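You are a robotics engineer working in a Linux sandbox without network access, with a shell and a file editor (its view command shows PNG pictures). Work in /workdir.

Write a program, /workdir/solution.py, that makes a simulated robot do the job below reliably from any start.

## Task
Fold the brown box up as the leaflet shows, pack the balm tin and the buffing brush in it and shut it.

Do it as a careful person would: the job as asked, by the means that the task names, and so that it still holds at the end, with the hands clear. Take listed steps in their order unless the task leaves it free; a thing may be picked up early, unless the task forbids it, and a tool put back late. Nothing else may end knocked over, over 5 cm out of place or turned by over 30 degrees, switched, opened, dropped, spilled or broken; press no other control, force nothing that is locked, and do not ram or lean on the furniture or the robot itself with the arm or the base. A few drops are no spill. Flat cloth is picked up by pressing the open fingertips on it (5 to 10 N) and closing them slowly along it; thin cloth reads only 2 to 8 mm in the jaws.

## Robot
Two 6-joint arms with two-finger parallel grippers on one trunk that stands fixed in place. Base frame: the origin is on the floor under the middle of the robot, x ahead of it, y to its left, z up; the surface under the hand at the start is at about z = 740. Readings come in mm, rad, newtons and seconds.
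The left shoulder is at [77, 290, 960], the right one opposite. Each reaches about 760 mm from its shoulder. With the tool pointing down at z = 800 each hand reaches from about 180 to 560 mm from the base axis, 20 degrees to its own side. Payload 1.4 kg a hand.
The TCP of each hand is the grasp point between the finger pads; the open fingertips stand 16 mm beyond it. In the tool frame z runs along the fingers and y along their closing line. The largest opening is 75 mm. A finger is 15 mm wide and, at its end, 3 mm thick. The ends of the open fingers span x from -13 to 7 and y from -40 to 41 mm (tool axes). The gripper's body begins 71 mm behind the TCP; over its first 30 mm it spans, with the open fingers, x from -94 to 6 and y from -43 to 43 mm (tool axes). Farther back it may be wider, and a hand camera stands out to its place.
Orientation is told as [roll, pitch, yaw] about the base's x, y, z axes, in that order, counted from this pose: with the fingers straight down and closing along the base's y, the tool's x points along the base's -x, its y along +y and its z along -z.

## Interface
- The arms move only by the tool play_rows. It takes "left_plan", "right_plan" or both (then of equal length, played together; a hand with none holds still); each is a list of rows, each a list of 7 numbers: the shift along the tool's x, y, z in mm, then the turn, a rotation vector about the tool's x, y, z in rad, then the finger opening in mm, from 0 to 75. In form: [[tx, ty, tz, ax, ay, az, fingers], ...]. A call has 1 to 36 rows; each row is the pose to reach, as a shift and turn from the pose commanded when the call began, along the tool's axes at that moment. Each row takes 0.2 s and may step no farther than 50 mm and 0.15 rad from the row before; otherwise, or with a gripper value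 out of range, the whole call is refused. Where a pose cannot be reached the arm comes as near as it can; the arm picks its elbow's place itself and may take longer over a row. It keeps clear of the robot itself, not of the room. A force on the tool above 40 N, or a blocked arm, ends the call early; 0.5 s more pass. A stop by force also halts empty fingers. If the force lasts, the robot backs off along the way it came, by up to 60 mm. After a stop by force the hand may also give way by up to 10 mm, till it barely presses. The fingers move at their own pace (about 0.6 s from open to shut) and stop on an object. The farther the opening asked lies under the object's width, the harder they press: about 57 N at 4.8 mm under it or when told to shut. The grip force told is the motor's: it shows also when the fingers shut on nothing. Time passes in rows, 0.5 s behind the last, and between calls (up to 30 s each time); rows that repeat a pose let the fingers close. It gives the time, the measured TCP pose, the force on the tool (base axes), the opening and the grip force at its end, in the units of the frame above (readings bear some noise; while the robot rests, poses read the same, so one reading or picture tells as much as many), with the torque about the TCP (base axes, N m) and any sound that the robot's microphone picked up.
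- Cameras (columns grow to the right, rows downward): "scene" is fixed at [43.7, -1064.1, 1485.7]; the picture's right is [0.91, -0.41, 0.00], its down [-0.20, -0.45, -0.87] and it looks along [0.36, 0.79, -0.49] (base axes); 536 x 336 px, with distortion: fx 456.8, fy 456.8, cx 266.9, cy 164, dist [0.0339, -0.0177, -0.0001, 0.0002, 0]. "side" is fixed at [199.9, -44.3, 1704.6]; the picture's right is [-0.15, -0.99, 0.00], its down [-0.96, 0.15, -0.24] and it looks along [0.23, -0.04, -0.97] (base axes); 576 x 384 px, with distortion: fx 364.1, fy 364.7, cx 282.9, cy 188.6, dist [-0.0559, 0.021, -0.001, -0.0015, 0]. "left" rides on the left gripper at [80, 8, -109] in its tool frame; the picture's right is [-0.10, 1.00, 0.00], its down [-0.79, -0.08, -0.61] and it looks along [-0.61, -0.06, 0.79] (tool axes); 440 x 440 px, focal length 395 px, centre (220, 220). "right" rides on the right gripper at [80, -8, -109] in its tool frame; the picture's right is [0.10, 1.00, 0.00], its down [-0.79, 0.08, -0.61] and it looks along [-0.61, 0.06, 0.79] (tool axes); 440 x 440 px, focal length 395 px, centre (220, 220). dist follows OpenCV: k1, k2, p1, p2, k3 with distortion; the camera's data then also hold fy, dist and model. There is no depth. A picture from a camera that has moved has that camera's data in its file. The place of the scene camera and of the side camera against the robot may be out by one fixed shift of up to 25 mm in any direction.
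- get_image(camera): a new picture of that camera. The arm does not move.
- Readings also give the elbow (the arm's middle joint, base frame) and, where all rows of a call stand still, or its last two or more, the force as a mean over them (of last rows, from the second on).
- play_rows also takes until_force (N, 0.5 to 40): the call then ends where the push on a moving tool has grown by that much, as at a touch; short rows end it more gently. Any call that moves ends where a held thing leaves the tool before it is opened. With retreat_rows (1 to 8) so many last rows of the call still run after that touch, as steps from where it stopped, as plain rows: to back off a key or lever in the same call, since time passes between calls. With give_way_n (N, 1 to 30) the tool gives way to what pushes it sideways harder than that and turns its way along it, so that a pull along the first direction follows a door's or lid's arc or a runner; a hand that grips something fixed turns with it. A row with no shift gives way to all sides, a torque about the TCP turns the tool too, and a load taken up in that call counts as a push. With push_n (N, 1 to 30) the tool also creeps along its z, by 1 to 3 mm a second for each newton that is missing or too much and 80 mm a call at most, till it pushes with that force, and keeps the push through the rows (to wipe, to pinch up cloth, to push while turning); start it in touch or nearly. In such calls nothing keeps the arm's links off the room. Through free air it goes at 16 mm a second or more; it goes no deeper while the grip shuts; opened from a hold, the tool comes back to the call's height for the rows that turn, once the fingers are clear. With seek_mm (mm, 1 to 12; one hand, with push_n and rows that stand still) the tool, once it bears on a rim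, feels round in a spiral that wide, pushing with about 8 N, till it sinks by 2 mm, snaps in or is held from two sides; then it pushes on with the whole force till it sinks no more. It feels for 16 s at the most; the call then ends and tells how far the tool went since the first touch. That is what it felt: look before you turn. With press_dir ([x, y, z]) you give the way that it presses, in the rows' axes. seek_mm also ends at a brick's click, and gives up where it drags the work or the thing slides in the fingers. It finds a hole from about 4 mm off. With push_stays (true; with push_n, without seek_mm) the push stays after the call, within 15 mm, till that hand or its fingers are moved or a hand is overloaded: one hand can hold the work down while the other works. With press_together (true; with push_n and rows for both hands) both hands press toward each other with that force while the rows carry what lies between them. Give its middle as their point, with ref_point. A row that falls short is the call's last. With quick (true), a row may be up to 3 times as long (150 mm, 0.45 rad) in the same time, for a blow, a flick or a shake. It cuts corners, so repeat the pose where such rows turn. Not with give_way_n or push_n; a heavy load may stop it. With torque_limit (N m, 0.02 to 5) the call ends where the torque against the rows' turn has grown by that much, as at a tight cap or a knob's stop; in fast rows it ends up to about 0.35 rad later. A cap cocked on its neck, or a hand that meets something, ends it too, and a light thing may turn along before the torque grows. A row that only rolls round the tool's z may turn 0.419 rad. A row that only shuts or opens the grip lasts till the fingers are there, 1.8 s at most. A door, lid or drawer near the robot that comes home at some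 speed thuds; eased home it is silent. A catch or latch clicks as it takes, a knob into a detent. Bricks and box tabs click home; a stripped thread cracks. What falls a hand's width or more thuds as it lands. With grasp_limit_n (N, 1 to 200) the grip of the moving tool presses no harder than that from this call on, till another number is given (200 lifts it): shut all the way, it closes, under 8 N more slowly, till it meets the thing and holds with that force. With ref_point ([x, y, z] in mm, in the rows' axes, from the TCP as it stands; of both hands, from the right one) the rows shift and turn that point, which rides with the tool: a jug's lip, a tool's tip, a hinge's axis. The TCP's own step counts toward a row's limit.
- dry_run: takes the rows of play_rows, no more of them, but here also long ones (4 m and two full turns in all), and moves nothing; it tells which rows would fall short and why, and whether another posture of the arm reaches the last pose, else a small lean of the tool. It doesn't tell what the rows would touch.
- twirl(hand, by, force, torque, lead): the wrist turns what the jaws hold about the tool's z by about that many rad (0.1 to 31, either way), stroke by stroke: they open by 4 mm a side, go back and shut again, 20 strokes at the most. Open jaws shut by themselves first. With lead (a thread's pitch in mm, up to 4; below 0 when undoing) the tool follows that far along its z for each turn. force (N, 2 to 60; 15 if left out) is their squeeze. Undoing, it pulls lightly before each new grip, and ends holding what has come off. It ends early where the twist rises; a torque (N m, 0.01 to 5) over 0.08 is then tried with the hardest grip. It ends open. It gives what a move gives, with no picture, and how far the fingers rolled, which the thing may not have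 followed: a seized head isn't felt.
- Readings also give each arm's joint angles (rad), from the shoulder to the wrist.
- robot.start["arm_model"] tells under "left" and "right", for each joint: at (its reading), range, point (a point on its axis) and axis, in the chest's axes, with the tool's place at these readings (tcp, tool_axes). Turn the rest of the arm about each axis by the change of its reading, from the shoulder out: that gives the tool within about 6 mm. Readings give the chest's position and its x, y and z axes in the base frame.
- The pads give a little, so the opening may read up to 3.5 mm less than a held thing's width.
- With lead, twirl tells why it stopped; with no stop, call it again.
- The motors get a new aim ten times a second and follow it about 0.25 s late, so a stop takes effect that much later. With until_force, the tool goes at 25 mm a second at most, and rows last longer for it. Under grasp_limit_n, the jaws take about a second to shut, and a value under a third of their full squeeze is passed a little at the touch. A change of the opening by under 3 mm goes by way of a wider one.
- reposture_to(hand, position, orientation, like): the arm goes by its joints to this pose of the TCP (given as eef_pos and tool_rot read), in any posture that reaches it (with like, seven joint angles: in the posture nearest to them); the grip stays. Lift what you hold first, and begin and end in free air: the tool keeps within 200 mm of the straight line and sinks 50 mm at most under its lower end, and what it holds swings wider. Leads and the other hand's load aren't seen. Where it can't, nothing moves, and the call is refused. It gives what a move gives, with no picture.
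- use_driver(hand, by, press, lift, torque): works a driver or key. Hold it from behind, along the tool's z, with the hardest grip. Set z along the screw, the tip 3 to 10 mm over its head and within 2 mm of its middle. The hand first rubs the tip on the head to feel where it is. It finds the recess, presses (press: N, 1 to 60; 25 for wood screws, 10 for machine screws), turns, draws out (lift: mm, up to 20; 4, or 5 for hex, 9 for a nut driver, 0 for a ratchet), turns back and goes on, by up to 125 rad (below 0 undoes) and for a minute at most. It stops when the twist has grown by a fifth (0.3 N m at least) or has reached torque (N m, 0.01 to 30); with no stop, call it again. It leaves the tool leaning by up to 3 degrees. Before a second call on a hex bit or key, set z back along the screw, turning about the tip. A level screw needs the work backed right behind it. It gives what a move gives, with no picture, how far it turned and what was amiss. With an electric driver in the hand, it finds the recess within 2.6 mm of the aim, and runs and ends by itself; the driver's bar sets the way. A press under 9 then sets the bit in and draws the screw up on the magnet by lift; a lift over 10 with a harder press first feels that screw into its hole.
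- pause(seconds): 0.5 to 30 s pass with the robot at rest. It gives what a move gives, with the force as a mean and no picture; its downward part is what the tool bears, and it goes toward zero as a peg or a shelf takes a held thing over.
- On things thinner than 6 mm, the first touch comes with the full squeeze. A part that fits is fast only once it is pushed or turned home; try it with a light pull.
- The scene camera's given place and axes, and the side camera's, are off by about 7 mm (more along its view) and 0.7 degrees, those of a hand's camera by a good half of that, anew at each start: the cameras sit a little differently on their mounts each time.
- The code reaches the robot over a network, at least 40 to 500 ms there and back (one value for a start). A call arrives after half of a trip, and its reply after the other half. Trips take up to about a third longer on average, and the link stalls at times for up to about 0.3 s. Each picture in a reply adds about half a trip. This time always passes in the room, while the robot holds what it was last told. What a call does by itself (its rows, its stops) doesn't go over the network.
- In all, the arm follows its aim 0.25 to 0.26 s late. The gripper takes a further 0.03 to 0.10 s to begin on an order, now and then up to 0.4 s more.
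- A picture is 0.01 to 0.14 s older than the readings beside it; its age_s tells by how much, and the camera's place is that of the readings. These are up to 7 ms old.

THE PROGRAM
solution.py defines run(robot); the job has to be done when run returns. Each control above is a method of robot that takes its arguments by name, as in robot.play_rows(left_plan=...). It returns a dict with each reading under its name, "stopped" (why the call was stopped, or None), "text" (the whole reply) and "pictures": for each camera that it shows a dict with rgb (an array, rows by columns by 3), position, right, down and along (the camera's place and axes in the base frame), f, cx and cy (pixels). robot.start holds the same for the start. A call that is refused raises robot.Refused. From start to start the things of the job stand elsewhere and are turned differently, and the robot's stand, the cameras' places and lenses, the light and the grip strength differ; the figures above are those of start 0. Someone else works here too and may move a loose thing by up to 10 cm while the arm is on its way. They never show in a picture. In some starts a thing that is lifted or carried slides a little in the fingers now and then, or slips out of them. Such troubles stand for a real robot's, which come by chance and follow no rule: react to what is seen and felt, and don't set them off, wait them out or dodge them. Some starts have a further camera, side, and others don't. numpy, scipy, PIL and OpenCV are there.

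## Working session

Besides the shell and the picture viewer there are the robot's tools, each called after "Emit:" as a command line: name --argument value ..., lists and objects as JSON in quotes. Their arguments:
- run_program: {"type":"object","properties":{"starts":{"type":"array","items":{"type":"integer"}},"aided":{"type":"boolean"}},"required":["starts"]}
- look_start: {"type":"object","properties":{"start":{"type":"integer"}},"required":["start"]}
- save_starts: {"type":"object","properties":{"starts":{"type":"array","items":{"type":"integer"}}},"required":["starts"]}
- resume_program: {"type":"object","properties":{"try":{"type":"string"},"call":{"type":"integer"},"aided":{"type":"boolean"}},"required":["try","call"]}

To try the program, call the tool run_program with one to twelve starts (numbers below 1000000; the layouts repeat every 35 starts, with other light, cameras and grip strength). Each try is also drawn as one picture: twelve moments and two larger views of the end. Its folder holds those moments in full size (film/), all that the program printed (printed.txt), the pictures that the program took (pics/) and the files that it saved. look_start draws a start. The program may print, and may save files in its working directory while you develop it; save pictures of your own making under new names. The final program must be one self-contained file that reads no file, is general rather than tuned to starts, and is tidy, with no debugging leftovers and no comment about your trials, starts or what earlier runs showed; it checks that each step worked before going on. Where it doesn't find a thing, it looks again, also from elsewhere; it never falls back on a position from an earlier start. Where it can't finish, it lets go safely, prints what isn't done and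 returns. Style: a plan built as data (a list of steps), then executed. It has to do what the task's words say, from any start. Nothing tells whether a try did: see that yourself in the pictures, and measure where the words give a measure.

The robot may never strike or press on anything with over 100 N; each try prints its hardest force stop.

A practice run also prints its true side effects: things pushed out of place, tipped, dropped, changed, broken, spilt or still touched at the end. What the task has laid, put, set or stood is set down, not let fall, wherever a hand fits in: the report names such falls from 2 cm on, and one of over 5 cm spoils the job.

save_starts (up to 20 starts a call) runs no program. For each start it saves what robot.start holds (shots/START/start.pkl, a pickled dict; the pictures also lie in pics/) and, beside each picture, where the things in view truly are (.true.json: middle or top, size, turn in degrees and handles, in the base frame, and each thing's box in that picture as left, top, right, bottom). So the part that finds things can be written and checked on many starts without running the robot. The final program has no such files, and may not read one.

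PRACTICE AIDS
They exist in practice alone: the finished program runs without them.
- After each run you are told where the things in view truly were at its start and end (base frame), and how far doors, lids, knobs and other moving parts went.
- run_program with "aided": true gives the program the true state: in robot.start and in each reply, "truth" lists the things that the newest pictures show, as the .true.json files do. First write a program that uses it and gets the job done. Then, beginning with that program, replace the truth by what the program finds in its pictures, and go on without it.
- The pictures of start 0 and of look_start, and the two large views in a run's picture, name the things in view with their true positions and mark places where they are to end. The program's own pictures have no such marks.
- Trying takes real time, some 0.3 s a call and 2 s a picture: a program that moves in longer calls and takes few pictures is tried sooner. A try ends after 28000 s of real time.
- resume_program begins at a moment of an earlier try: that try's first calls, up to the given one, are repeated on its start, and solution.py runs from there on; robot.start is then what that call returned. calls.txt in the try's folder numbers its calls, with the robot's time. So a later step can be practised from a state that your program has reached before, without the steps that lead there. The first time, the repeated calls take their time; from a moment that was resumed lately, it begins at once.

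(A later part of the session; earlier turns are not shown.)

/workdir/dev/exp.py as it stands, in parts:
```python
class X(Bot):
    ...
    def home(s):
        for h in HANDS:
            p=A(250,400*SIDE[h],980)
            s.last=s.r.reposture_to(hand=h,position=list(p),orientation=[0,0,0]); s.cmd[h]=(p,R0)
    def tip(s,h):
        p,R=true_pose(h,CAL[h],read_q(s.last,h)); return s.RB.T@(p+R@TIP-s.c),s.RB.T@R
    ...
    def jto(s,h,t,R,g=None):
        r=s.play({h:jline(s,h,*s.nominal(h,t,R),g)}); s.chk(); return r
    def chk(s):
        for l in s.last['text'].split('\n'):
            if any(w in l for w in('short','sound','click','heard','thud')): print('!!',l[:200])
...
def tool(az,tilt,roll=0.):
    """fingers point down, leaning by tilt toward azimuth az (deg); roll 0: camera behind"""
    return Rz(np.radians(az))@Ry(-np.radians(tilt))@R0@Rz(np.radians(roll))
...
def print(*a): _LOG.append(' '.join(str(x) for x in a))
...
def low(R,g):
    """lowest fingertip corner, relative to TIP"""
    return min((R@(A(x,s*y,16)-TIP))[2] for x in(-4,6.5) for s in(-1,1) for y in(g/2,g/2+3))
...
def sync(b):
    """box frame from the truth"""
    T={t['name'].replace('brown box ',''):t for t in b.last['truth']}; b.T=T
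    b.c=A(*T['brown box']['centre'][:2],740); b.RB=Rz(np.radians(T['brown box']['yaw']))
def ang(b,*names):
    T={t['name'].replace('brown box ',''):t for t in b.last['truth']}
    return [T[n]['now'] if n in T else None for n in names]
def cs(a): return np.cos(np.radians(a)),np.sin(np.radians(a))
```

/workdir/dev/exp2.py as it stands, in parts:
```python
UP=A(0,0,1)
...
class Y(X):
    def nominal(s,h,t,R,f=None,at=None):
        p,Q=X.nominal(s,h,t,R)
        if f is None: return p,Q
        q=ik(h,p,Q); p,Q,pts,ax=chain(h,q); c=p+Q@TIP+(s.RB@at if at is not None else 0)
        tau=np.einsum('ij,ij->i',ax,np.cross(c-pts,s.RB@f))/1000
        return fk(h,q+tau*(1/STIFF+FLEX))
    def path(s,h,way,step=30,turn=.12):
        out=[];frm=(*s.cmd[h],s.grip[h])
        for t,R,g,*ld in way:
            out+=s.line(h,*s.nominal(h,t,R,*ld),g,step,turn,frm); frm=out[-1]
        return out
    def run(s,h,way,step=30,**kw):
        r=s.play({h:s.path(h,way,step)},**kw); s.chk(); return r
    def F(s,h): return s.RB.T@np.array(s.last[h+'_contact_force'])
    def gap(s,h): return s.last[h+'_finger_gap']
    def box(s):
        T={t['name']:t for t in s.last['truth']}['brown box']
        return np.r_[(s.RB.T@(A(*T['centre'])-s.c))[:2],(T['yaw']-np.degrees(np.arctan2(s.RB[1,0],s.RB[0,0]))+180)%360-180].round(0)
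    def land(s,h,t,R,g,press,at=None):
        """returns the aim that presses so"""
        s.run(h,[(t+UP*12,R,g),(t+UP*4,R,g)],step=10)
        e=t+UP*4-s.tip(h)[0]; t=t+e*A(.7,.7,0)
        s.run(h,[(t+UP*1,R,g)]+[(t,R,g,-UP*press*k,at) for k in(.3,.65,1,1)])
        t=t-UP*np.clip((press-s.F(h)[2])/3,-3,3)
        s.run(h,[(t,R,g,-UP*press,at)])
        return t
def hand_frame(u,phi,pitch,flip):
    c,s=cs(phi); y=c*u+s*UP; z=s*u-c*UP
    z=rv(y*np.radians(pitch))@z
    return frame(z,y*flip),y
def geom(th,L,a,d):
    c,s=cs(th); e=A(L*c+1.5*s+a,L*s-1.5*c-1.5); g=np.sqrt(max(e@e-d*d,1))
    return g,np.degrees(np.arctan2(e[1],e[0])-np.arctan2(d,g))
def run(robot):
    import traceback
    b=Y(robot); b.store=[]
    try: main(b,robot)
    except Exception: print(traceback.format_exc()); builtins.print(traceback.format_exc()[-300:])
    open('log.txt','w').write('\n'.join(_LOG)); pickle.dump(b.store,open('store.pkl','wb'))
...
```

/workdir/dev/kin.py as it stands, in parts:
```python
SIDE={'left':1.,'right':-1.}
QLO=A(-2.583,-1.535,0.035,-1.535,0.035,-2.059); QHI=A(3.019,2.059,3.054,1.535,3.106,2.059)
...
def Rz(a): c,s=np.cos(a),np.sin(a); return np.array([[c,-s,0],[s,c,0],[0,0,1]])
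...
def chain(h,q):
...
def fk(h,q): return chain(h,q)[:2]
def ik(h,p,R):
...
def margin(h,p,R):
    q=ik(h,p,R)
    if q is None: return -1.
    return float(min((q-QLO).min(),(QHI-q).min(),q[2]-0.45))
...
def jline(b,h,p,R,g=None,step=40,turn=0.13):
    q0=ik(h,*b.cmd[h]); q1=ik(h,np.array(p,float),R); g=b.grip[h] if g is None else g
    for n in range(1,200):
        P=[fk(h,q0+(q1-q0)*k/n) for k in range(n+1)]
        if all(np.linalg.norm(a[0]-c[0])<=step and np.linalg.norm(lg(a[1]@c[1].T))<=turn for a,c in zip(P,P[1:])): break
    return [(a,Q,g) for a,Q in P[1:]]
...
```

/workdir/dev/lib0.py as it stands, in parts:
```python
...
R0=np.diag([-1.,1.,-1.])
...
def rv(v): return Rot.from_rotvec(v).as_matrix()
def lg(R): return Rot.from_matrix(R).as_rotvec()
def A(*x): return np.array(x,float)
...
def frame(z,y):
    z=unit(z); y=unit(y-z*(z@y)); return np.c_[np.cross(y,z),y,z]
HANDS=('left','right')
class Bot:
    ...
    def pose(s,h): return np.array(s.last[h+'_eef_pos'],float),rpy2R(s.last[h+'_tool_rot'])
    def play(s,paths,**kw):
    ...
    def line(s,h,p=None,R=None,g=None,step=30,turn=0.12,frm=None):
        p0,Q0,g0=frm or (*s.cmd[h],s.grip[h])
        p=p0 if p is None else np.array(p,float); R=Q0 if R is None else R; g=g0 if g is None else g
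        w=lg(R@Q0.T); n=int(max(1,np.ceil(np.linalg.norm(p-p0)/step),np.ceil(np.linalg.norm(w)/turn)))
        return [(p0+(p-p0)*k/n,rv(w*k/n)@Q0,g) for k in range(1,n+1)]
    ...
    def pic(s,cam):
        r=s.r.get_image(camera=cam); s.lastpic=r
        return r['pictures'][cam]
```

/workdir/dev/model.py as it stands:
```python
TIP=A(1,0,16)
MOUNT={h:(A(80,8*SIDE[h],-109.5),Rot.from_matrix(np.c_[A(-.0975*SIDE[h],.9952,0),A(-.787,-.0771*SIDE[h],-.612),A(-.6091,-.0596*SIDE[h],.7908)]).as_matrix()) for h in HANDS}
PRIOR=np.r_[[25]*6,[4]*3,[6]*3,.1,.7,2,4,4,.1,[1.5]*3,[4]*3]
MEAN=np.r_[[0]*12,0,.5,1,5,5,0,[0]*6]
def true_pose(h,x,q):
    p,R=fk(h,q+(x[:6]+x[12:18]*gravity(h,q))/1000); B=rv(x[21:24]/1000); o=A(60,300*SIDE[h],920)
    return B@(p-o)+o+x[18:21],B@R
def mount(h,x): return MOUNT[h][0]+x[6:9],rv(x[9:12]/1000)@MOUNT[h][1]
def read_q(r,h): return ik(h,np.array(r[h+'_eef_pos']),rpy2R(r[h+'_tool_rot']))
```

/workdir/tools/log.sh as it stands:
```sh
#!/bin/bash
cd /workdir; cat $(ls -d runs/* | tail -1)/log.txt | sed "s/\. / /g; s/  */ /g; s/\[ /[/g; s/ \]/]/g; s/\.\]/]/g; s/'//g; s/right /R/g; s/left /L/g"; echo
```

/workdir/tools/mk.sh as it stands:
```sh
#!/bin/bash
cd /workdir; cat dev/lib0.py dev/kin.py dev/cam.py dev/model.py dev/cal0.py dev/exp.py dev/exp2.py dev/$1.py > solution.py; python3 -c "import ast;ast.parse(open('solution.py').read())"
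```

```bash
cd /workdir; ls v pics start0/pics | head -60; cat dev/cam.py dev/fit0.py dev/tip.py dev/all.py tools/mont.py; python3 -c "
import json;d=json.load(open('shots/0/pics/000_side.true.json')) if __import__('os').path.exists('shots/0/pics/000_side.true.json') else None
print(json.dumps(d)[:3500])"; ls shots/0 shots/0/pics
```

```text
pics:

start0/pics:
000_left.json
000_left.png
000_right.json
000_right.png
000_scene.json
000_scene.png
000_side.json
000_side.png

v:
a.png
class Cam:
    def __init__(s,pic):
        s.rgb=pic['rgb']; s.p=np.array(pic['position'],float)
        s.R=Rot.from_matrix(np.c_[pic['right'],pic['down'],pic['along']]).as_matrix()
        s.f=A(pic['f'],pic.get('fy',pic['f'])); s.c=A(pic['cx'],pic['cy']); s.dist=np.array(pic.get('dist',np.zeros(5)),float)
    def moved(s,p,R):
        c=copy.copy(s); c.p,c.R=p,R; return c
    def distort(s,n):
        k1,k2,p1,p2,k3=s.dist; x,y=n[...,0],n[...,1]; r=np.minimum(x*x+y*y,2.); k=1+r*(k1+r*(k2+r*k3))
        return np.stack([x*k+2*p1*x*y+p2*(r+2*x*x),y*k+p1*(r+2*y*y)+2*p2*x*y],-1)
    def project(s,P):
        X=(np.asarray(P,float)-s.p)@s.R
        return s.distort(X[...,:2]/np.maximum(X[...,2:],1.))*s.f+s.c
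    def rays(s,uv):
        d=(np.asarray(uv,float)-s.c)/s.f; n=d.copy()
        for _ in range(6): n=n+d-s.distort(n)
        return np.concatenate([n,np.ones_like(n[...,:1])],-1)@s.R.T
    def on_plane(s,uv,z):
        r=s.rays(uv); return s.p+r*((z-s.p[2])/r[...,2:])
    def sample(s,P,img=None):
        uv=s.project(P).astype(np.float32)
        return cv2.remap(s.rgb if img is None else img,uv[...,0],uv[...,1],cv2.INTER_LINEAR)
from scipy.optimize import least_squares
from scipy.ndimage import map_coordinates
HALF=np.array([(0,-162.8),(33,-162.8),(34,-166),(66,-166),(67,-162.8),(86.5,-162.8),(88.5,-121.3),(88.5,-114.5),(91.5,-114.5),(91.5,-68),(94.5,-68),(94.5,-124),(123.5,-124),(133,-105),(133,-68),(135,-68),(135,68),(133,68),(133,103),(123.5,119),(94.5,119),(94.5,68),(91.5,68),(91.5,114.6),(87,114.6),(87,120),(100,126),(112,140),(123,160),(123,228),(87,241),(87,247.5),(84,247.5),(72,284),(0,284)],float)
SLOT=np.array([(32,-67),(32,-63),(68,-63),(68,-67),(32,-67)],float)
def segs(HALF,SLOT):
    S=[(a,b) for a,b in zip(HALF,HALF[1:])]+[(a,b) for a,b in zip(SLOT,SLOT[1:])]
    m=A(-1,1)
    return S+[(b*m,a*m) for a,b in S]
def samples(S,step=4):
    P=[];N=[];I=[];F=[]
    for k,(a,b) in enumerate(S):
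        L=np.linalg.norm(b-a)
        if L<8: continue
        n=int((L-4)/step)+1; d=(b-a)/L
        for t in np.linspace(2.5,L-2.5,n): P.append(a+d*t);N.append((d[1],-d[0]));I.append(k);F.append(t/L)
    return np.array(P),np.array(N),np.array(I),np.array(F)
def find_edges(cam,P,T,Nn,reach,img):
    uv=cam.project(P); t=cam.project(P+T)-uv; t/=np.linalg.norm(t,axis=1)[:,None]
    n=np.c_[t[:,1],-t[:,0]]; n*=np.sign(((cam.project(P+Nn)-uv)*n).sum(1))[:,None]
    k=np.arange(-reach-3,reach+3.1,.5)
    pts=uv[:,None]+k[None,:,None]*n[:,None]
    H,W=img.shape[:2]
    ok=(pts[...,0].min(1)>1)&(pts[...,0].max(1)<W-2)&(pts[...,1].min(1)>1)&(pts[...,1].max(1)<H-2)
    pf=pts.astype(np.float32)
    v=cv2.remap(img,pf[...,0],pf[...,1],cv2.INTER_LINEAR)
    r=v[...,0]
    g=(r[:,:-2]-r[:,2:])[:,5:-5]
    inn=v[:,:-12]; out=v[:,12:]
    good=(inn[...,0]>inn[...,1]*1.05)&(inn[...,0]>inn[...,2]*1.2)&(inn[...,0]>90)
    sc=g*good*np.exp(-.5*(k[6:-6]/(reach*.8))**2)
    j=np.clip(sc.argmax(1),1,g.shape[1]-2); i=np.arange(len(P))
    a,b,c=g[i,j-1],g[i,j],g[i,j+1]
    ok&=(sc[i,j]>8)&(b>=a)&(b>=c)
    o=out[i,j]
    ok&=~((o[:,1]<62)&(o[:,1]<o[:,0]*1.12))|(reach<4)&False
    off=k[6:-6][j]+.25*(a-c)/np.minimum(a-2*b+c,-1e-6)
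    return uv+off[:,None]*n,n,ok
def fitcam(cam,S,c,RB,reaches=(22,14,8,4,3,2)):
    P,N,I,F=samples(S); P3=np.c_[P,0*P[:,0]]@RB.T+c; N3=np.c_[N,0*P[:,0]]@RB.T; T3=np.cross([0,0,1.],N3)
    img=cam.rgb.astype(np.float32); p0,Rc=cam.p,cam.R; x=np.zeros(6)
    mk=lambda x:cam.moved(p0+x[:3],rv(x[3:]/300)@Rc)
    for reach in reaches:
        e,n,ok=find_edges(mk(x),P3,T3,N3,reach,img)
        f=lambda x:np.r_[((mk(x).project(P3[ok])-e[ok])*n[ok]).sum(1),x*reach/150]
        r=least_squares(f,x,loss='cauchy',f_scale=reach/5); x=r.x
    res=r.fun[:-6]
    return mk(x),dict(e=e[ok],n=n[ok],I=I[ok],F=F[ok],res=res,J=r.jac[:-6])
def find_tip(rgb,uv,half=20):
    u0,v0=int(uv[0])-half,int(uv[1])-half
    win=rgb[v0:v0+2*half+6,u0:u0+2*half].astype(np.float32).max(2)
    win=cv2.resize(win,None,fx=4,fy=4,interpolation=cv2.INTER_LINEAR)
    back=np.median(win[:16]); dark=np.percentile(win[-24:],8)
    if back-dark<45: return None
    n,lab=cv2.connectedComponents((win<(back+dark)/2).astype(np.uint8))
    row=lab[-1][lab[-1]>0]
    if not len(row): return None
    m=lab==np.bincount(row).argmax(); w=m.sum(1); top=np.argmax(w>=8)
    if top<8 or top+40>len(w) or not 14<w[top+10]<48 or not 24<w[top+36]<84: return None
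    return A(u0+(np.nonzero(m[top+8])[0].mean()+.5)/4-.5,v0+top/4-.5)
import sys; sys.path.insert(0,'/workdir/tools')
for f in('lib0','kin','cam'): exec(open(f'/workdir/dev/{f}.py').read())
from mont import mont
np.set_printoptions(precision=2,suppress=True,linewidth=170)

exec(open('/workdir/dev/model.py').read())
def cs(a): return np.cos(np.radians(a)),np.sin(np.radians(a))
import sys,cv2,numpy as np
def mont(files,out,cols,scale=1,labels=None):
    ims=[cv2.imread(f) if isinstance(f,str) else f for f in files]
    ims=[cv2.resize(i,None,fx=scale,fy=scale,interpolation=cv2.INTER_CUBIC if scale>1 else cv2.INTER_AREA) for i in ims]
    h=max(i.shape[0] for i in ims);w=max(i.shape[1] for i in ims)
    rows=(len(ims)+cols-1)//cols
    M=np.zeros((rows*h,cols*w,3),np.uint8)
    for k,i in enumerate(ims):
        r,c=divmod(k,cols);M[r*h:r*h+i.shape[0],c*w:c*w+i.shape[1]]=i
        l=labels[k] if labels else (files[k].split('/')[-1] if isinstance(files[k],str) else '')
        cv2.putText(M,str(l),(c*w+3,r*h+14),0,0.45,(0,255,255),1)
    cv2.imwrite(out,M)
if __name__=='__main__':
    mont(sys.argv[4:],sys.argv[1],int(sys.argv[2]),float(sys.argv[3]))
{"time_s": 0.0, "things": [{"name": "brown box", "centre": [440.0, -101.0, 741.0], "size": [183.0, 143.0, 3.0], "yaw": -148.0, "tilt": 0, "foot_top_z": [740.0, 743.0], "box": [253, 143, 326, 226]}, {"name": "balm tin", "centre": [366.0, 123.0, 752.0], "size": [53.0, 53.0, 25.0], "yaw": 37.0, "tilt": 0, "foot_top_z": [740.0, 765.0], "box": [206, 212, 227, 230]}, {"name": "brown box inside", "top": [441.0, -103.0, 743.0], "size": [156.0, 106.0], "yaw": -148.0}, {"name": "buffing brush", "centre": [637.0, 54.0, 754.0], "size": [104.0, 36.0, 29.0], "yaw": 19.0, "tilt": 0, "foot_top_z": [740.0, 769.0], "box": [218, 106, 243, 141]}, {"name":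 "brown box right side", "centre": [344.0, -161.0, 741.0], "moves": "turns", "axis": [-0.53, 0.85, 0.0], "pivot": [363.0, -150.0, 741.0], "now": 0.0, "shut_open": [90.0, 0.0], "box": [298, 201, 331, 237]}, {"name": "brown box right front ear", "centre": [294.0, -81.0, 741.0], "handles": [[286.0, -61.0, 741.0]], "moves": "turns", "axis": [0.85, 0.53, 0.0], "pivot": [308.0, -104.0, 741.0], "now": -0.0, "shut_open": [90.0, 0.0], "box": [283, 226, 308, 247]}, {"name": "brown box inner wall", "centre": [364.0, 19.0, 741.0], "handles": [[358.0, 31.0, 741.0]], "moves": "turns", "axis": [0.85, 0.53, 0.0], "pivot": [376.0, 1.0, 741.0], "now": 0.0, "shut_open": [90.0, 0.0], "box": [229, 188, 282, 246]}, {"name": "brown box wall top", "centre": [377.0, -1.0, 741.0], "moves": "turns", "axis": [0.85, 0.53, 0.0], "pivot": [379.0, -4.0, 741.0], "now": -0.0, "shut_open": [90.0, 0.0], "box": [240, 186, 284, 236]}, {"name": "brown box right back ear", "centre": [394.0, -240.0, 741.0], "handles": [[407.0, -253.0, 741.0]], "moves": "turns", "axis": [-0.85, -0.53, 0.0], "pivot": [380.0, -220.0, 741.0], "now": 0.0, "shut_open": [90.0, 0.0]}, {"name": "brown box front wall", "centre": [391.0, -22.0, 741.0], "moves": "turns", "axis": [0.85, 0.53, 0.0], "pivot": [402.0, -41.0, 741.0], "now": -0.0, "shut_open": [90.0, 0.0], "box": [241, 176, 297, 236]}, {"name": "brown box left front ear", "centre": [485.0, 39.0, 741.0], "handles": [[467.0, 52.0, 741.0]], "moves": "turns", "axis": [0.85, 0.53, 0.0], "pivot": [500.0, 17.0, 741.0], "now": -0.0, "shut_open": [90.0, 0.0], "box": [232, 164, 254, 187]}, {"name": "brown box back wall", "centre": [490.0, -180.0, 741.0], "moves": "turns", "axis": [-0.85, -0.53, 0.0], "pivot": [478.0, -162.0, 741.0], "now": -0.0, "shut_open": [90.0, 0.0], "box": [293, 134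, 328, 169]}, {"name": "brown box right lid wing", "centre": [450.0, -312.0, 741.0], "handles": [[446.0, -326.0, 741.0]], "moves": "turns", "axis": [-0.53, 0.85, 0.0], "pivot": [463.0, -301.0, 741.0], "now": 0.0, "shut_open": [90.0, 0.0]}, {"name": "brown box lid", "centre": [536.0, -255.0, 741.0], "moves": "turns", "axis": [-0.85, -0.53, 0.0], "pivot": [501.0, -199.0, 741.0], "now": 0.0, "shut_open": [90.0, 0.0], "box": [305, 108, 368, 144]}, {"name": "brown box left side", "centre": [536.0, -41.0, 741.0], "moves": "turns", "axis": [0.53, -0.85, 0.0], "pivot": [518.0, -53.0, 741.0], "now": 0.0, "shut_open": [90.0, 0.0], "box": [245, 134, 291, 175]}, {"name": "brown box left back ear", "centre": [585.0, -120.0, 741.0], "handles": [[587.0, -140.0, 741.0]], "moves": "turns", "axis": [-0.85, -0.53, 0.0], "pivot": [573.0, -99.0, 741.0], "now": 0.0, "shut_open": [90.0, 0.0], "box": [283, 126, 304, 143]}]}
shots/0:
pics
start.pkl

shots/0/pics:
000_left.json
000_left.png
000_left.true.json
000_right.json
000_right.png
000_right.true.json
000_scene.json
000_scene.png
000_scene.true.json
000_side.json
000_side.png
000_side.true.json
```

View /workdir/start0/pics/000_side.png

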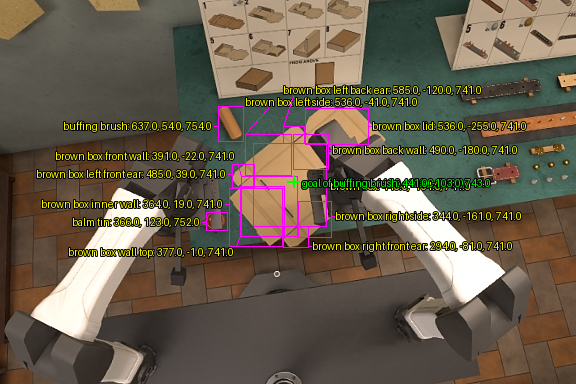

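```bash
cd /workdir; cat dev/e15.py; echo ------; cat dev/e13.py; echo -----; python3 -c "
import pickle,numpy as np
L=pickle.load(open('dev/layouts.pkl','rb'))
for k,v in L.items(): print(k,[np.round(x).astype(int).tolist() for x in v])"
```

```text
UP=A(0,0,1)
def main(b,robot):
    b.cmd={h:b.pose(h) for h in HANDS}
    b.play({h:b.line(h,b.cmd[h][0]+UP*70) for h in HANDS})
    b.home(); b.pic('side'); h='left'; b.last=robot.pause(seconds=.5); sync(b)
    def rep(l):
        T={t['name']:t for t in b.last['truth']}['brown box']
        print(l,b.last['time'],'tip',b.tip(h)[0].round(0),'F',(b.RB.T@b.last[h+'_contact_force']).round(0),'M',(b.RB.T@b.last[h+'_torque']).round(2),b.last[h+'_finger_gap'],'off',(b.RB.T@(A(*T['centre'])-b.c)).round(0),T['yaw'],T['tilt'],ang(b,'right side'))
    H=A(91.5,0,1.5)
    def P(th,r,g):
        c,s=cs(th); e=A(c,0,s); n=A(s,0,-c)
        return H+r*e,frame(rv(n*np.radians(30))@-e,-n),g
    t,R,_=P(40,65,24); b.jto(h,t+A(0,0,50),R,24); b.to(h,t+A(5,0,-10),R); b.last=robot.pause(seconds=.5); rep('near')
    b.to(h,P(30,28,0)[0]+UP*2,R,step=5); rep('in')
    b.play({h:b.line(h,g=0)*3}); rep('grip')
    now=40; r=27
    for top,hold,rest in((90,0,45),(90,10,45),(110,0,55),(130,0,65),(150,0,75),(150,10,75)):
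        b.play({h:b.path(h,[P(t,r,0) for t in range(now,top+1,5)])}); b.chk(); rep(f'top {top}')
        if hold: b.last=robot.pause(seconds=hold); rep('held')
        now=rest+15
        b.play({h:b.path(h,[P(t,r,0) for t in range(top,now-1,-5)])}); b.chk(); rep('back')
        b.play({h:b.path(h,[P(now,r,g) for g in (8,16,24,32,40)])}); rep('open')
        b.last=robot.pause(seconds=5); print('   wait',ang(b,'right side')); sync(b)
        now=int(ang(b,'right side')[0]/5)*5; r=20
        b.to(h,*P(now,r,30)); b.play({h:b.line(h,g=0)*3})
    b.to(h,*P(now,r,40)); b.last=robot.pause(seconds=30); rep('wait'); b.pic('left'); b.pic('scene')
------
UP=A(0,0,1)
def hand_frame(u,phi,pitch,flip):
    c,s=cs(phi); y=c*u+s*UP; z=s*u-c*UP
    z=rv(y*np.radians(pitch))@z
    return frame(z,y*flip),y
def geom(th,L,a,d):
    c,s=cs(th); e=A(L*c+1.5*s+a,L*s-1.5*c-1.5); g=np.sqrt(max(e@e-d*d,1))
    return g,np.degrees(np.arctan2(e[1],e[0])-np.arctan2(d,g))
def main(b,robot):
    b.home(); b.pic('side'); h='right'; b.last=robot.pause(seconds=.5); sync(b)
    name='right side'; H=A(91.5,0,1.5); u=A(1,0,0); L=43.5; pitch=0
    def rep(l):
        T={t['name']:t for t in b.last['truth']}['brown box']
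        t,R=b.tip(h); g=b.last[h+'_finger_gap']; y=R[:,1]*np.sign(R[:,1]@u)
        print(l,b.last['time'],'in',(t-y*g/2).round(0),'out',(t+y*g/2).round(0),'F',(b.RB.T@b.last[h+'_contact_force']).round(0),'G',b.last[h+'_grip_force'],g,'off',(b.RB.T@(A(*T['centre'])-b.c))[:2].round(0),ang(b,name))
    flip=np.sign(tool(180,0,90)[0,1]); G=12; press=27
    g=74; phi=-2.3; R,y=hand_frame(u,phi,pitch,flip); a=g-L-2.5
    I=H-a*u+A(0,0,1.5)
    b.jto(h,I+y*g/2+A(0,0,50),R,g)
    c=touch(b,h,(I+y*g/2)[:2],R,g,press,0.5); rep('touch')
    inner=c-y*g/2; inner0=inner.copy()
    for stroke,(th,top) in enumerate(((0,45),(21,85))):
        b.play({h:b.line(h,g=0)*2},grasp_limit_n=G); rep('close')
        g=b.last[h+'_finger_gap']; d=max(L*cs(th)[1]-1,0); a=g-L*cs(th)[0]-1.5*cs(th)[1]
        while th<top:
            way=[]
            for k in range(4):
                th+=2.5; gg,p=geom(th,L,a,d); inner=inner-UP*.2*(p-phi); phi=p; R,y=hand_frame(u,phi,pitch,flip); way.append((inner+y*gg/2,R,0))
            b.play({h:b.path(h,way)}); b.chk(); rep(f'th {th:.0f} phi {phi:.0f} g {gg:.0f} z {inner[2]:.1f}')
            inner=inner-UP*np.clip((press-4-fz(b,h))/3,-2,2)
            if phi>30: break
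        if stroke==0:
            way=[]; g=b.last[h+'_finger_gap']; n=8; i0=inner.copy(); p0=phi
            for k in range(1,n+1):
                phi=p0+(-2-p0)*k/n; R,y=hand_frame(u,phi,pitch,flip); inner=i0+(inner0-i0)*k/n
                way.append((inner+y*(g+(74-g)*min(1,k/2))/2,R,74))
            b.play({h:b.path(h,way)},grasp_limit_n=200); b.chk(); rep('back')
    R,y=hand_frame(u,24,pitch,flip); g=b.last[h+'_finger_gap']
    b.to(h,H-a*u+A(0,0,6)+y*g/2,R,0); rep('ease')
    d=cs(114); b.to(h,H+10*A(d[0],0,d[1]),R,0,step=5); rep('grip')
    b.to(h,H+10*A(d[0],0,d[1]),R,0,grasp_limit_n=40); rep('grip hard')
    b.to(h,H+10*A(d[0],0,d[1]),R,45,grasp_limit_n=200); rep('open')
    b.to(h,H+A(0,0,70),R,45); rep('up')
    b.last=robot.pause(seconds=30); rep('wait'); b.pic('right'); b.home(); b.pic('side')
-----
0 [304, 176, [440, -101, 741], -148, [366, 123, 752], [637, 54, 754], 19]
1 [208, 96, [412, -324, 741], -2, [268, -36, 752], [490, 17, 754], -149]
2 [280, 92, [524, -291, 741], 158, [473, -17, 752], [595, -9, 754], -140]
3 [244, 224, [431, -93, 741], 144, [441, 124, 752], [564, 168, 754], -71]
4 [244, 100, [402, -195, 741], 145, [452, 48, 752], [592, -42, 754], 151]
5 [252, 204, [420, -127, 741], -150, [437, 128, 752], [557, 97, 754], -133]
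6 [292, 72, [479, -288, 741], -173, [361, -30, 752], [479, -36, 754], 34]
7 [272, 132, [473, -292, 741], 154, [518, 70, 752], [557, -80, 754], 136]
8 [260, 208, [398, -85, 741], 145, [328, 111, 752], [579, 92, 754], 16]
9 [344, 248, [475, -56, 741], 161, [467, 187, 752], [631, 161, 754], -67]
10 [348, 100, [506, -308, 741], -156, [487, -28, 752], [607, -11, 754], -39]
11 [244, 216, [466, -161, 741], 176, [588, 85, 752], [467, 132, 754], -129]
12 [240, 184, [533, -150, 741], 125, [343, 113, 752], [496, 96, 754], -119]
13 [312, 188, [468, -138, 741], -169, [693, 111, 752], [543, 93, 754], -9]
14 [264, 132, [411, -161, 741], 147, [370, 50, 752], [640, 42, 754], 13]
15 [356, 184, [518, -192, 741], -4, [422, 124, 752], [716, 70, 754], -27]
16 [296, 156, [477, -265, 741], -149, [621, -57, 752], [483, 68, 754], 76]
17 [244, 232, [460, -143, 741], -164, [312, 211, 752], [416, 74, 754], -7]
18 [180, 80, [383, -266, 741], 152, [263, -5, 752], [382, 25, 754], -62]
19 [208, 296, [322, -53, 741], -165, [333, 213, 752], [494, 198, 754], 55]
20 [344, 204, [527, -208, 741], 150, [426, -7, 752], [651, 103, 754], 7]
21 [364, 156, [491, -242, 741], -26, [419, 46, 752], [556, 95, 754], -61]
22 [200, 184, [346, -163, 741], -157, [261, 89, 752], [382, 73, 754], 140]
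23 [244, 308, [363, -75, 741], -177, [330, 222, 752], [536, 161, 754], 28]
24 [356, 152, [487, -137, 741], 158, [466, 91, 752], [603, 75, 754], -44]
25 [284, 240, [528, -194, 741], 143, [396, 131, 752], [603, 63, 754], -174]
26 [184, 596, [507, 288, 741], -140, [280, 276, 752], [532, 524, 754], -172]
27 [252, 140, [424, -321, 741], 10, [308, 63, 752], [290, -53, 754], 62]
28 [236, 88, [418, -280, 741], 171, [530, 25, 752], [441, 4, 754], -113]
29 [336, 164, [488, -268, 741], -7, [440, 83, 752], [605, 86, 754], -75]
30 [192, 188, [374, -250, 741], 10, [374, 144, 752], [567, 47, 754], -37]
31 [260, 180, [422, -185, 741], -177, [359, 41, 752], [312, 149, 754], -13]
32 [196, 152, [326, -186, 741], -161, [402, 74, 752], [574, -15, 754], 177]
33 [232, 144, [410, -238, 741], -171, [324, 51, 752], [578, -16, 754], -168]
34 [284, 148, [495, -293, 741], -27, [361, -4, 752], [494, 59, 754], 84]
```

```bash
cd /workdir; cat > dev/exp3.py <<'EOF'
ALLN=('right side','left side','right front ear','left front ear','right back ear','left back ear','front wall','wall top','inner wall','back wall','lid','right lid wing','left lid wing','lid flap')
def state(b,l,h=None,*names):
    T={t['name'].replace('brown box ',''):t for t in b.last['truth']}; o=f'{l} t{b.last["time"]:.0f}'
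    if h: o+=f' tip {b.tip(h)[0].round(0)} F {b.F(h).round(0)} g {b.gap(h)}'
    if 'brown box' in T: o+=f' box {b.box()} tl {T["brown box"]["tilt"]}'
    print(o,[round(T[n]['now']) if n in T else None for n in names or ALLN])
def start(b):
    b.cmd={h:b.pose(h) for h in HANDS}; b.pic('side'); b.last=b.r.pause(seconds=.5); sync(b)
def gpose(H,u,th,r,pitch,flip,lead=0):
    c,s=cs(th); e=c*u+s*UP; c,s=cs(th+lead); n=s*u-c*UP; z=-(c*u+s*UP)
    return H+r*e,frame(rv(n*np.radians(pitch))@z,n*flip)
def worst(b,h,poses):
    return min(margin(h,b.c+b.RB@t-b.RB@R@TIP,b.RB@R) for t,R in poses)
def pick(b,h,f,pitches=(0,8,-8,16,-16,24,-24,32,-32)):
    o=max((min(worst(b,h,f(p,fl)),.1)-abs(p)*1e-3,p,fl) for p in pitches for fl in(1,-1)); print(h,np.round(o,2)); return o[1:]
def over(b,h,t,R,g,z=150):
    """up, across by joints, down"""
    t0,Q=b.tip(h); b.run(h,[(A(*t0[:2],max(t0[2],z)),Q,b.grip[h])],step=45); b.jto(h,A(*t[:2],max(z,t[2])),R,g); b.run(h,[(t,R,g)],step=45)
def pinch(b,h,name,H,u,L,G=13,press=26):
    pitch,flip=pick(b,h,lambda p,f:[(H+u*10,hand_frame(u,-2.6,p,f)[0]),(H+UP*18+u*10,hand_frame(u,24,p,f)[0]),(H+u*10+UP*60,hand_frame(u,-2,p,f)[0])])
    g=75; R,y=hand_frame(u,-2.6,pitch,flip); a=g-L-3.5
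    t=H+UP*(1.5-low(hand_frame(u,0,pitch,flip)[0],0))-a*u+y*g/2
    over(b,h,t+UP*40,R,g); t=b.land(h,t,R,g,press); inner=t-y*g/2
    b.play({h:b.line(h,g=0)*2},grasp_limit_n=G); state(b,'close',h,name)
    a=b.gap(h)-L; inner=inner+u*(g-b.gap(h))/2; way=[]
    for th in np.arange(2.5,41,2.5):
        gg,phi=geom(th,L,a,0); R,y=hand_frame(u,phi,pitch,flip); k=min(1,th/5)
        way.append((inner+y*gg/2+UP*3*cs(phi)[1],R,0,-UP*press-u*2*k,-y*k*gg/2))
    b.run(h,way); b.last=b.r.pause(seconds=4); state(b,'rolled',h,name)
    t=inner+y*gg/2+UP*4
    b.run(h,[(t+u*4,R,75)]*2,grasp_limit_n=200); b.run(h,[(t+u*6+UP*50,R,75)]); state(b,'pinched',h,name); sync(b)
def grab(b,h,H,u,th,r,pitch,flip,g=24):
    lead=max(0,33-th)
    t,R=gpose(H,u,th,r,pitch,flip,lead); t=t+UP*(3 if lead else 0); z=R[:,2]
    over(b,h,t-z*45,R,g); b.run(h,[(t-z*25,R,g)]); e=t-z*25-b.tip(h)[0]
    b.run(h,[(t+e*.7,R,g)],step=6); b.run(h,[(t+e*.7,R,0)]*3)
def swing(b,h,H,u,th0,th1,r,pitch,flip):
    n=int(abs(th1-th0)/6)+1
    b.run(h,[gpose(H,u,th,r,pitch,flip)+(0,) for th in np.linspace(th0,th1,n+1)])
def letgo(b,h,g=30,back=50):
    t,R=b.tip(h); b.play({h:b.line(h,g=g)*3}); b.run(h,[(t-R[:,2]*back,R,g)],step=15); sync(b)
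def carry(b,h,t,R,c,yaw):
    y0=np.arctan2(b.RB[1,0],b.RB[0,0]); d=np.radians(yaw)-y0; d=(d+np.pi)%(2*np.pi)-np.pi
    p0=b.c+b.RB@t; p1=A(*c,740)+Rz(y0+d)@t; n=int(max(abs(d)/.08,np.linalg.norm(p1-p0)/15))+1; rows=[]
    for k in np.linspace(0,1,n+1)[1:]:
        b.RB=Rz(y0+d*k); b.c=p0+(p1-p0)*k-b.RB@t; rows.append(b.nominal(h,t,R)+(0,))
    b.play({h:rows}); b.chk()
def at(b,c,yaw):
    o=copy.copy(b); o.c=A(*c,740); o.RB=Rz(np.radians(yaw)); return o
def park(b,h):
    t0,Q=b.tip(h); b.run(h,[(A(*t0[:2],max(t0[2],150)),Q,b.grip[h])],step=45); b.play({h:jline(b,h,A(250,480*SIDE[h],980),R0,75)})
EX,EY=A(1,0,0),A(0,1,0)
EOF
cat > dev/e22.py <<'EOF'
def main(b,robot):
    b.cmd={h:b.pose(h) for h in HANDS}; b.home(); start(b); h='right'
    H=A(91.5,0,1.5); pinch(b,h,'right side',H,EX,43.5)
    goal=((385,-300),-90)
    pitch,flip=pick(b,h,lambda p,f:[gpose(H,EX,th,30,p,f) for th in(36,90)]+[gpose(H,EX,36,75,p,f)])
    grab(b,h,H,EX,ang(b,'right side')[0],30,pitch,flip); state(b,'grab',h,'right side')
    swing(b,h,H,EX,33,90,30,pitch,flip); state(b,'90',h,'right side')
    print(worst(at(b,*goal),h,[gpose(H,EX,th,30,pitch,flip) for th in(90,150)]))
    carry(b,h,*gpose(H,EX,90,30,pitch,flip),*goal); state(b,'carried',h,'right side')
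    if worst(b,h,[gpose(H,EX,150,30,pitch,flip)])<.02: return
    swing(b,h,H,EX,90,150,30,pitch,flip); b.last=robot.pause(seconds=10); state(b,'150',h,'right side')
    swing(b,h,H,EX,150,90,30,pitch,flip); letgo(b,h); state(b,'off',h)
    H=A(-91.5,0,1.5); pinch(b,h,'left side',H,-EX,43.5)
    pitch,flip=pick(b,h,lambda p,f:[gpose(H,-EX,th,30,p,f) for th in(33,90,150)]+[gpose(H,-EX,33,75,p,f)])
    grab(b,h,H,-EX,ang(b,'left side')[0],30,pitch,flip); state(b,'grab',h,'left side')
    swing(b,h,H,-EX,33,150,30,pitch,flip); b.last=robot.pause(seconds=10); state(b,'150',h,'left side')
    swing(b,h,H,-EX,150,90,30,pitch,flip); letgo(b,h); state(b,'off',h)
EOF
sed -i 's#dev/exp2.py#dev/exp2.py dev/exp3.py#' tools/mk.sh; tools/mk.sh e22
```

```text
(no output)
```

Emit:
run_program --starts '[0]' --aided true

```text
start 0: the program ran to its end; ended at 74 s after 29 calls; force stops 0; side effects: none; picture: runs/024_start0/film.png
truly, at the start (base frame, mm): brown box middle [440.0, -101.0, 741.0], turned -148.0 degrees; balm tin middle [366.0, 123.0, 752.0], turned 37.0 degrees; brown box inside top [441.0, -103.0, 743.0], turned -148.0 degrees; buffing brush middle [637.0, 54.0, 754.0], turned 19.0 degrees; brown box right side middle [344.0, -161.0, 741.0], turned to 0.0 degrees (shut 90.0, open 0.0); brown box right front ear middle [294.0, -81.0, 741.0], turned to -0.0 degrees (shut 90.0, open 0.0); brown box inner wall middle [364.0, 19.0, 741.0], turned to 0.0 degrees (shut 90.0, open 0.0); brown box wall top middle [377.0, -1.0, 741.0], turned to -0.0 degrees (shut 90.0, open 0.0); brown box right back ear middle [394.0, -240.0, 741.0], turned to 0.0 degrees (shut 90.0, open 0.0); brown box front wall middle [391.0, -22.0, 741.0], turned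 to -0.0 degrees (shut 90.0, open 0.0); brown box left front ear middle [485.0, 39.0, 741.0], turned to -0.0 degrees (shut 90.0, open 0.0); brown box back wall middle [490.0, -180.0, 741.0], turned to -0.0 degrees (shut 90.0, open 0.0); brown box right lid wing middle [450.0, -312.0, 741.0], turned to 0.0 degrees (shut 90.0, open 0.0); brown box lid middle [536.0, -255.0, 741.0], turned to 0.0 degrees (shut 90.0, open 0.0); brown box left side middle [536.0, -41.0, 741.0], turned to 0.0 degrees (shut 90.0, open 0.0); brown box left back ear middle [585.0, -120.0, 741.0], turned to 0.0 degrees (shut 90.0, open 0.0)
truly, at the end (base frame, mm): brown box middle [437.0, -103.0, 742.0], turned -148.0 degrees; balm tin middle [366.0, 123.0, 752.0], turned 37.0 degrees; brown box inside top [438.0, -104.0, 743.0], turned -148.0 degrees; buffing brush middle [637.0, 54.0, 754.0], turned 19.0 degrees; brown box right lid wing middle [447.0, -314.0, 742.0], turned to 0.1 degrees (shut 90.0, open 0.0); buckle tab middle [380.0, -666.0, 755.0], turned -90.0 degrees; strap rest middle [380.0, -668.0, 746.0], turned -90.0 degrees; brown box right back ear middle [391.0, -241.0, 747.0], turned to 0.1 degrees (shut 90.0, open 0.0); brown box lid flap middle [577.0, -328.0, 741.0], turned to -0.0 degrees (shut 90.0, open 0.0); brown box lid middle [533.0, -257.0, 741.0], turned to 0.0 degrees (shut 90.0, open 0.0); brown box right side middle [342.0, -163.0, 747.0], turned to 15.5 degrees (shut 90.0, open 0.0); brown box back wall middle [486.0, -182.0, 742.0], turned to -0.0 degrees (shut 90.0, open 0.0); washer rest middle [432.0, -835.0, 746.0], turned -90.0 degrees; brown box right front ear middle [291.0, -82.0, 747.0], turned to 0.0 degrees (shut 90.0, open 0.0); brown box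 left lid wing middle [622.0, -204.0, 742.0], turned to 0.0 degrees (shut 90.0, open 0.0)
truly, parts that move: brown box right side turns from 90 (shut) to 0 (open) degrees: 0 at the start, 0 to 15.5 on the way, 15.5 at the end; brown box right front ear turns from 90 (shut) to 0 (open) degrees: -0 at the start, -0 to -0 on the way, 0 at the end; brown box inner wall turns from 90 (shut) to 0 (open) degrees: 0 at the start, 0 to 0 on the way, -0 at the end; brown box wall top turns from 90 (shut) to 0 (open) degrees: -0 at the start, -0 to -0 on the way, -0 at the end; brown box right back ear turns from 90 (shut) to 0 (open) degrees: 0 at the start, 0 to 0.1 on the way, 0.1 at the end; brown box front wall turns from 90 (shut) to 0 (open) degrees: -0 at the start, -0 to 0.2 on the way, 0.1 at the end; brown box left front ear turns from 90 (shut) to 0 (open) degrees: -0 at the start, -0 to 0.1 on the way, 0.1 at the end; brown box back wall turns from 90 (shut) to 0 (open) degrees: -0 at the start, -0 to 0.1 on the way, -0 at the end
on.py", line 209, in nominal
    p,Q=X.nominal(s,h,t,R)
        ~~~~~~~~~^^^^^^^^^
  File "solution.py", line 147, in nominal
    if q is None: raise ValueError(f'unreachable {h} {t}')
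                  ^^^^^^^^^^^^^^^^^^^^^^^^^^^^^^^^^^^^^^^^
ValueError: unreachable right [-100.96    0.    150.  ]
```

```bash
cd /workdir; tools/log.sh
```

```text
R[0.1 0 1]
close t21 tip [111 -4 -2] F [1 -1 27] g 64.6 box [3 1 0] tl 0 [0]
rolled t31 tip [87 -8 3] F [-3 -0 11] g 0.0 box [11 -2 1] tl 0 [16]
pinched t34 tip [99 -4 65] F [-1 0 -2] g 74.5 box [4 0 0] tl 0 [16]
R[0.08 -16 -1]
MARGIN R[95.82 -3.78 150] [0.61 0.66 1.32 1.58 1.58 -1.59]
!! Rhand out of reach, approached as far as the arm can: row 2 (row 2: joint 4 at its end (1 is at the shoulder); short by 9.0 mm and 0.0 rad)
!! Rhand out of reach, approached as far as the arm can: row 3 (row 3: the arm would meet the robots body; short by 34.0 mm and 0.0 rad)
!! Rhand out of reach, approached as far as the arm can: row 1 (row 1: the arm would meet the robots body; short by 20.0 mm and 0.0 rad)
!! Rhand out of reach, approached as far as the arm can: row 1 (row 1: the arm would meet the robots body; short by 6.0 mm and 0.0 rad)
grab t46 tip [164 9 60] F [0 0 4] g 0.0 box [0 0 0] tl 0 [16]
90 t49 tip [146 10 106] F [3 -1 1] g 0.0 box [0 0 0] tl 0 [16]
0.12087187439756542
carried t53 tip [128 -35 104] F [-1 -6 0] g 0.0 box [-197 52 -58] tl 0 [16]
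150 t66 tip [102 -38 88] F [1 -1 1] g 0.0 box [-197 52 -58] tl 0 [16]
!! Rhand out of reach, approached as far as the arm can: row 8 (row 8: joint 4 at its end (1 is at the shoulder); short by 8.0 mm and 0.0 rad)
off t74 tip [279 251 201] F [-3 4 -0] g 30.1 box [0 0 0] tl 0 [16, None, 0, None, 0, None, None, None, None, 0, 0, 0, 0, 0]
R[-1 0 1]
!! Rhand out of reach, approached as far as the arm can: row 1 (row 1: joint 4 at its end (1 is at the shoulder); short by 28.0 mm and 0.0 rad)
Traceback (most recent call last):
 File "solution.py", line 244, in run
 try: main(b,robot)
 ~~~~^^^^^^^^^
 File "solution.py", line 396, in main
 H=A(-91.5,0,1.5); pinch(b,h,Lside,H,-EX,43.5)
 ~~~~~^^^^^^^^^^^^^^^^^^^^^^^^^^^^
 File "solution.py", line 354, in pinch
 over(b,h,t+UP*40,R,g); t=b.land(h,t,R,g,press); inner=t-y*g/2
 ~~~~^^^^^^^^^^^^^^^^^
 File "solution.py", line 349, in over
 t0,Q=b.tip(h); b.run(h,[(A(*t0[:2],max(t0[2],z)),Q,b.grip[h])],step=45); b.jto(h,A(*t[:2],max(z,t[2])),R,g); b.run(h,[(t,R,g)],step=45)
 ~~~~~^^^^^^^^^^^^^^^^^^^^^^^^^^^^^
 File "solution.py", line 159, in jto
 r=s.play({h:jline(s,h,*s.nominal(h,t,R),g)}); s.chk(); return r
 ~~~~~~~~~^^^^^^^
 File "solution.py", line 209, in nominal
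 p,Q=X.nominal(s,h,t,R)
 ~~~~~~~~~^^^^^^^^^
 File "solution.py", line 147, in nominal
 if q is None: raise ValueError(funreachable {h} {t})
 ^^^^^^^^^^^^^^^^^^^^^^^^^^^^^^^^^^^^^^^^
ValueError: unreachable R[-100.96 0 150]
```

```bash
cd /workdir; python3 tools/mont.py v/a.png 2 1.3 shots/0/pics/000_scene.png shots/19/pics/000_scene.png shots/26/pics/000_scene.png shots/18/pics/000_scene.png; cat dev/e20.py dev/e21.py; head -30 /tmp/g.py
```

```text
def main(b,robot):
    b.home(); b.c=A(0,0,0); b.RB=np.eye(3)
    want=A(330,-170,1000)
    best=None
    for tilt in range(20,80,5):
        for az in range(-110,-50,5):
            for y in(100,140,180):
              for z in(900,940,980):
                R=tool(az,tilt,0); p=A(330,y,z); c=p+R@MOUNT['left'][0]; v=R@MOUNT['left'][1][:,2]
                if margin('left',p,R)>.05:
                    k=(np.degrees(np.arccos(v@unit(want-c)))+abs(v[2])*20+abs(np.linalg.norm(want-c)-400)*.1,tilt,az,y,z)
                    best=min(best or k,k)
    print(best); _,tilt,az,y,z=best
    b.play({'left':jline(b,'left',A(330,y,z),tool(az,tilt,0))})
    for roll,g in((0,75),(0,0),(90,75),(90,0)):
        b.play({'right':jline(b,'right',A(330,-170,900),tool(0,0,roll),g)}); b.last=robot.pause(seconds=1)
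        b.store.append((b.pic('left'),{k:v for k,v in b.last.items() if k!='pictures'}))
def main(b,robot):
    b.home(); b.pic('side'); b.last=robot.pause(seconds=.5); sync(b)
    for name,s,h in(('right side',1,'right'),('left side',-1,'left')):
        H=A(91.5*s,20*s,1.5); u=A(s,0,0); sync(b)
        fork(b,h,name,H,u,43.5,*best(b,h,H,u,43.5)); b.home()
    b.pic('side')
exec(open('/workdir/dev/all.py').read())
import re
from scipy.optimize import least_squares
S=pickle.load(open('/workdir/runs/021_start0/store.pkl','rb')); D=[]; body=0
for (pl,Rl),gl,way,txt in S:
    m=re.search(r'\(row (\d+): the arm would meet the other arm; short by ([\d.]+) mm and ([\d.]+)',txt)
    if not m: body+='body' in txt; continue
    k=int(m[1])-1
    if k<len(way)-15 or float(m[3])>.02: continue
    p,R,g=way[k]; d=unit(way[k-1][0]-p); D.append((ik('left',pl,Rl),gl,ik('right',p+d*min(20,float(m[2])),R),g))
print(len(S),len(D),body)
C=[(chain('left',a),gl,chain('right',b),g) for a,gl,b,g in D]
def pts(ch,g,x,s):
    p,R,J,_=ch; T=lambda *v:p+R@A(*v); out=[]
    def cap(a,b,r,n): out.extend([np.r_[a+(b-a)*t,r] for t in np.linspace(0,1,n)])
    cap(J[2],J[3],x[0],6); cap(J[3],J[4],x[1],3); cap(J[4],T(-44,0,x[2]),x[3],3)
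    cap(T(x[4],-x[5],x[6]),T(x[4],x[5],x[6]),x[7],3); cap(T(x[8],-x[9],x[10]),T(x[8],x[9],x[10]),x[11],3)
    cap(T(x[12],8*s,x[13]),T(x[12],8*s,x[13]),x[14],1)
    for y in(-1,1): cap(T(x[15],y*(g/2+x[16]),x[17]),T(x[18],y*(g/2+x[19]),x[20]),x[21],3)
    return np.array(out)
def res(x):
    o=[]
    for a,gl,b,g in C:
        P=pts(a,gl,x,1); Q=pts(b,g,x,-1); o.append((np.linalg.norm(P[:,None,:3]-Q[None,:,:3],axis=-1)-P[:,None,3]-Q[None,:,3]).min())
    return np.r_[o,(x-x0)*.15]
x0=A(45,45,-100,45,-75,25,-90,35,-15,25,-90,35,80,-109,35,0,0,5,-45,10,-55,22)
print(np.percentile(res(x0)[:len(C)],[0,5,25,50,75,95,100]))
r=least_squares(res,x0,loss='soft_l1',f_scale=5,max_nfev=40); print(r.x.round(0)); print(np.percentile(r.fun[:len(C)],[0,5,25,50,75,95,100]))
print(np.percentile([np.linalg.norm(a[0]-b[0]) for a,_,b,_ in C],[0,5,25,50,75,95,100]))
```

View /workdir/v/a.png

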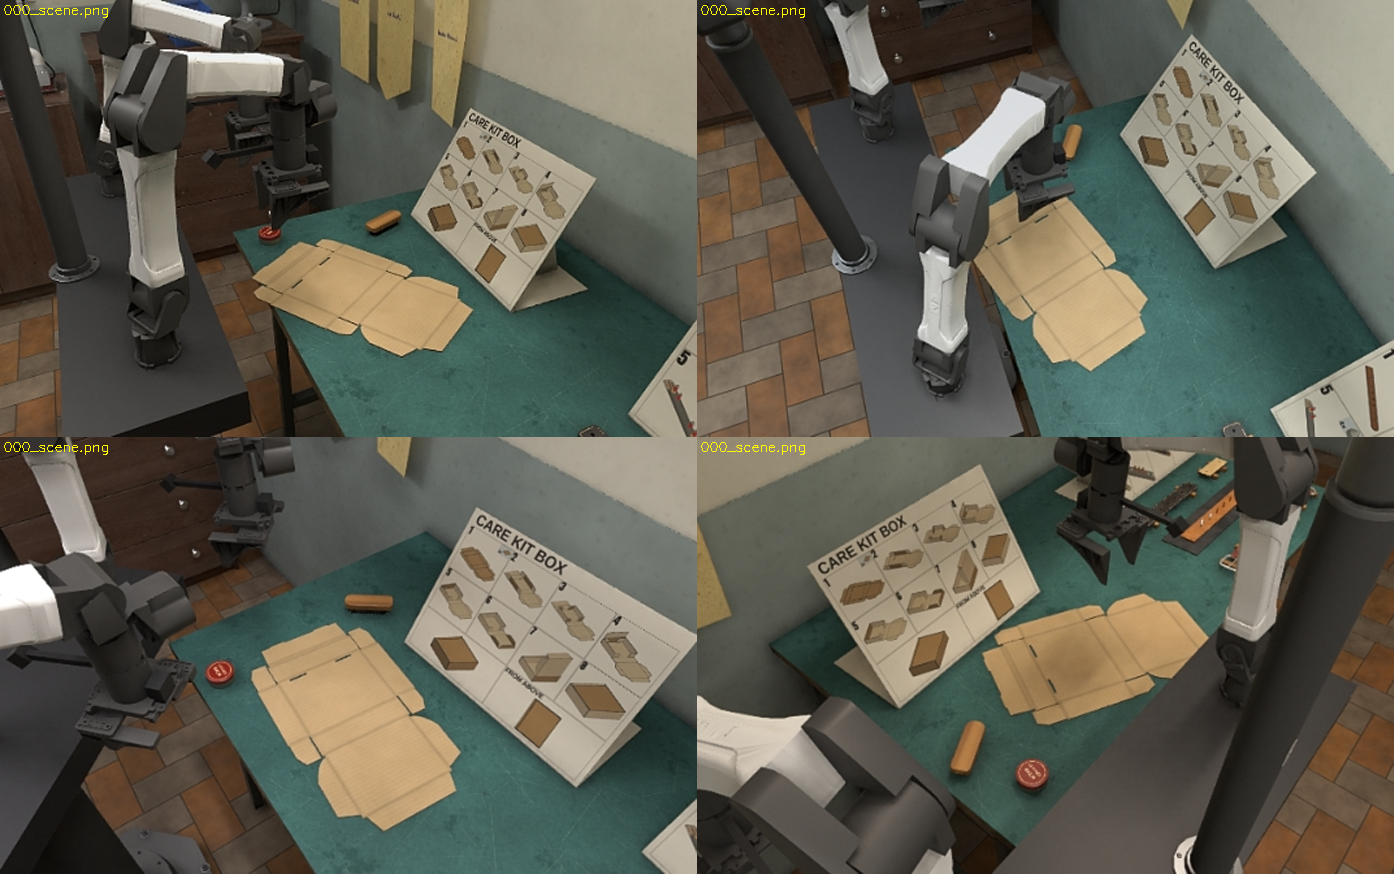

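```bash
cd /workdir; cat > dev/e23.py <<'EOF'
def main(b,robot):
    b.cmd={h:b.pose(h) for h in HANDS}; b.home(); h='right'; rng=np.random.default_rng(0)
    p0=A(330,-300,900); b.play({h:jline(b,h,p0,R0)}); q0=ik(h,p0,R0); n=0
    while n<420:
        p=A(rng.uniform(170,450),rng.uniform(-560,60),rng.uniform(750,930)); R=tool(rng.uniform(-180,180),rng.uniform(0,70),rng.uniform(-180,180))
        q=ik(h,p,R)
        if q is None or (q<QLO+.02).any() or (q>QHI-.02).any(): continue
        J=chain(h,q)[2]; C=p+R@A(85,-8,-116)
        if min(J[4][0],J[3][0],C[0])>215 and q[2]>.7: continue
        way=[fk(h,q0+(q-q0)*k) for k in 1-(1-np.linspace(0,1,37)[1:])**1.5]
        rows=[[*map(float,R0.T@(a-p0)),*map(float,lg(R0.T@Q)),75.] for a,Q in way]
        try: txt=robot.dry_run(right_plan=rows)['text']
        except robot.Refused as e: continue
        b.store.append(([ik(h,*w) for w in way],txt)); n+=1
EOF
tools/mk.sh e23
```

```text
(no output)
```

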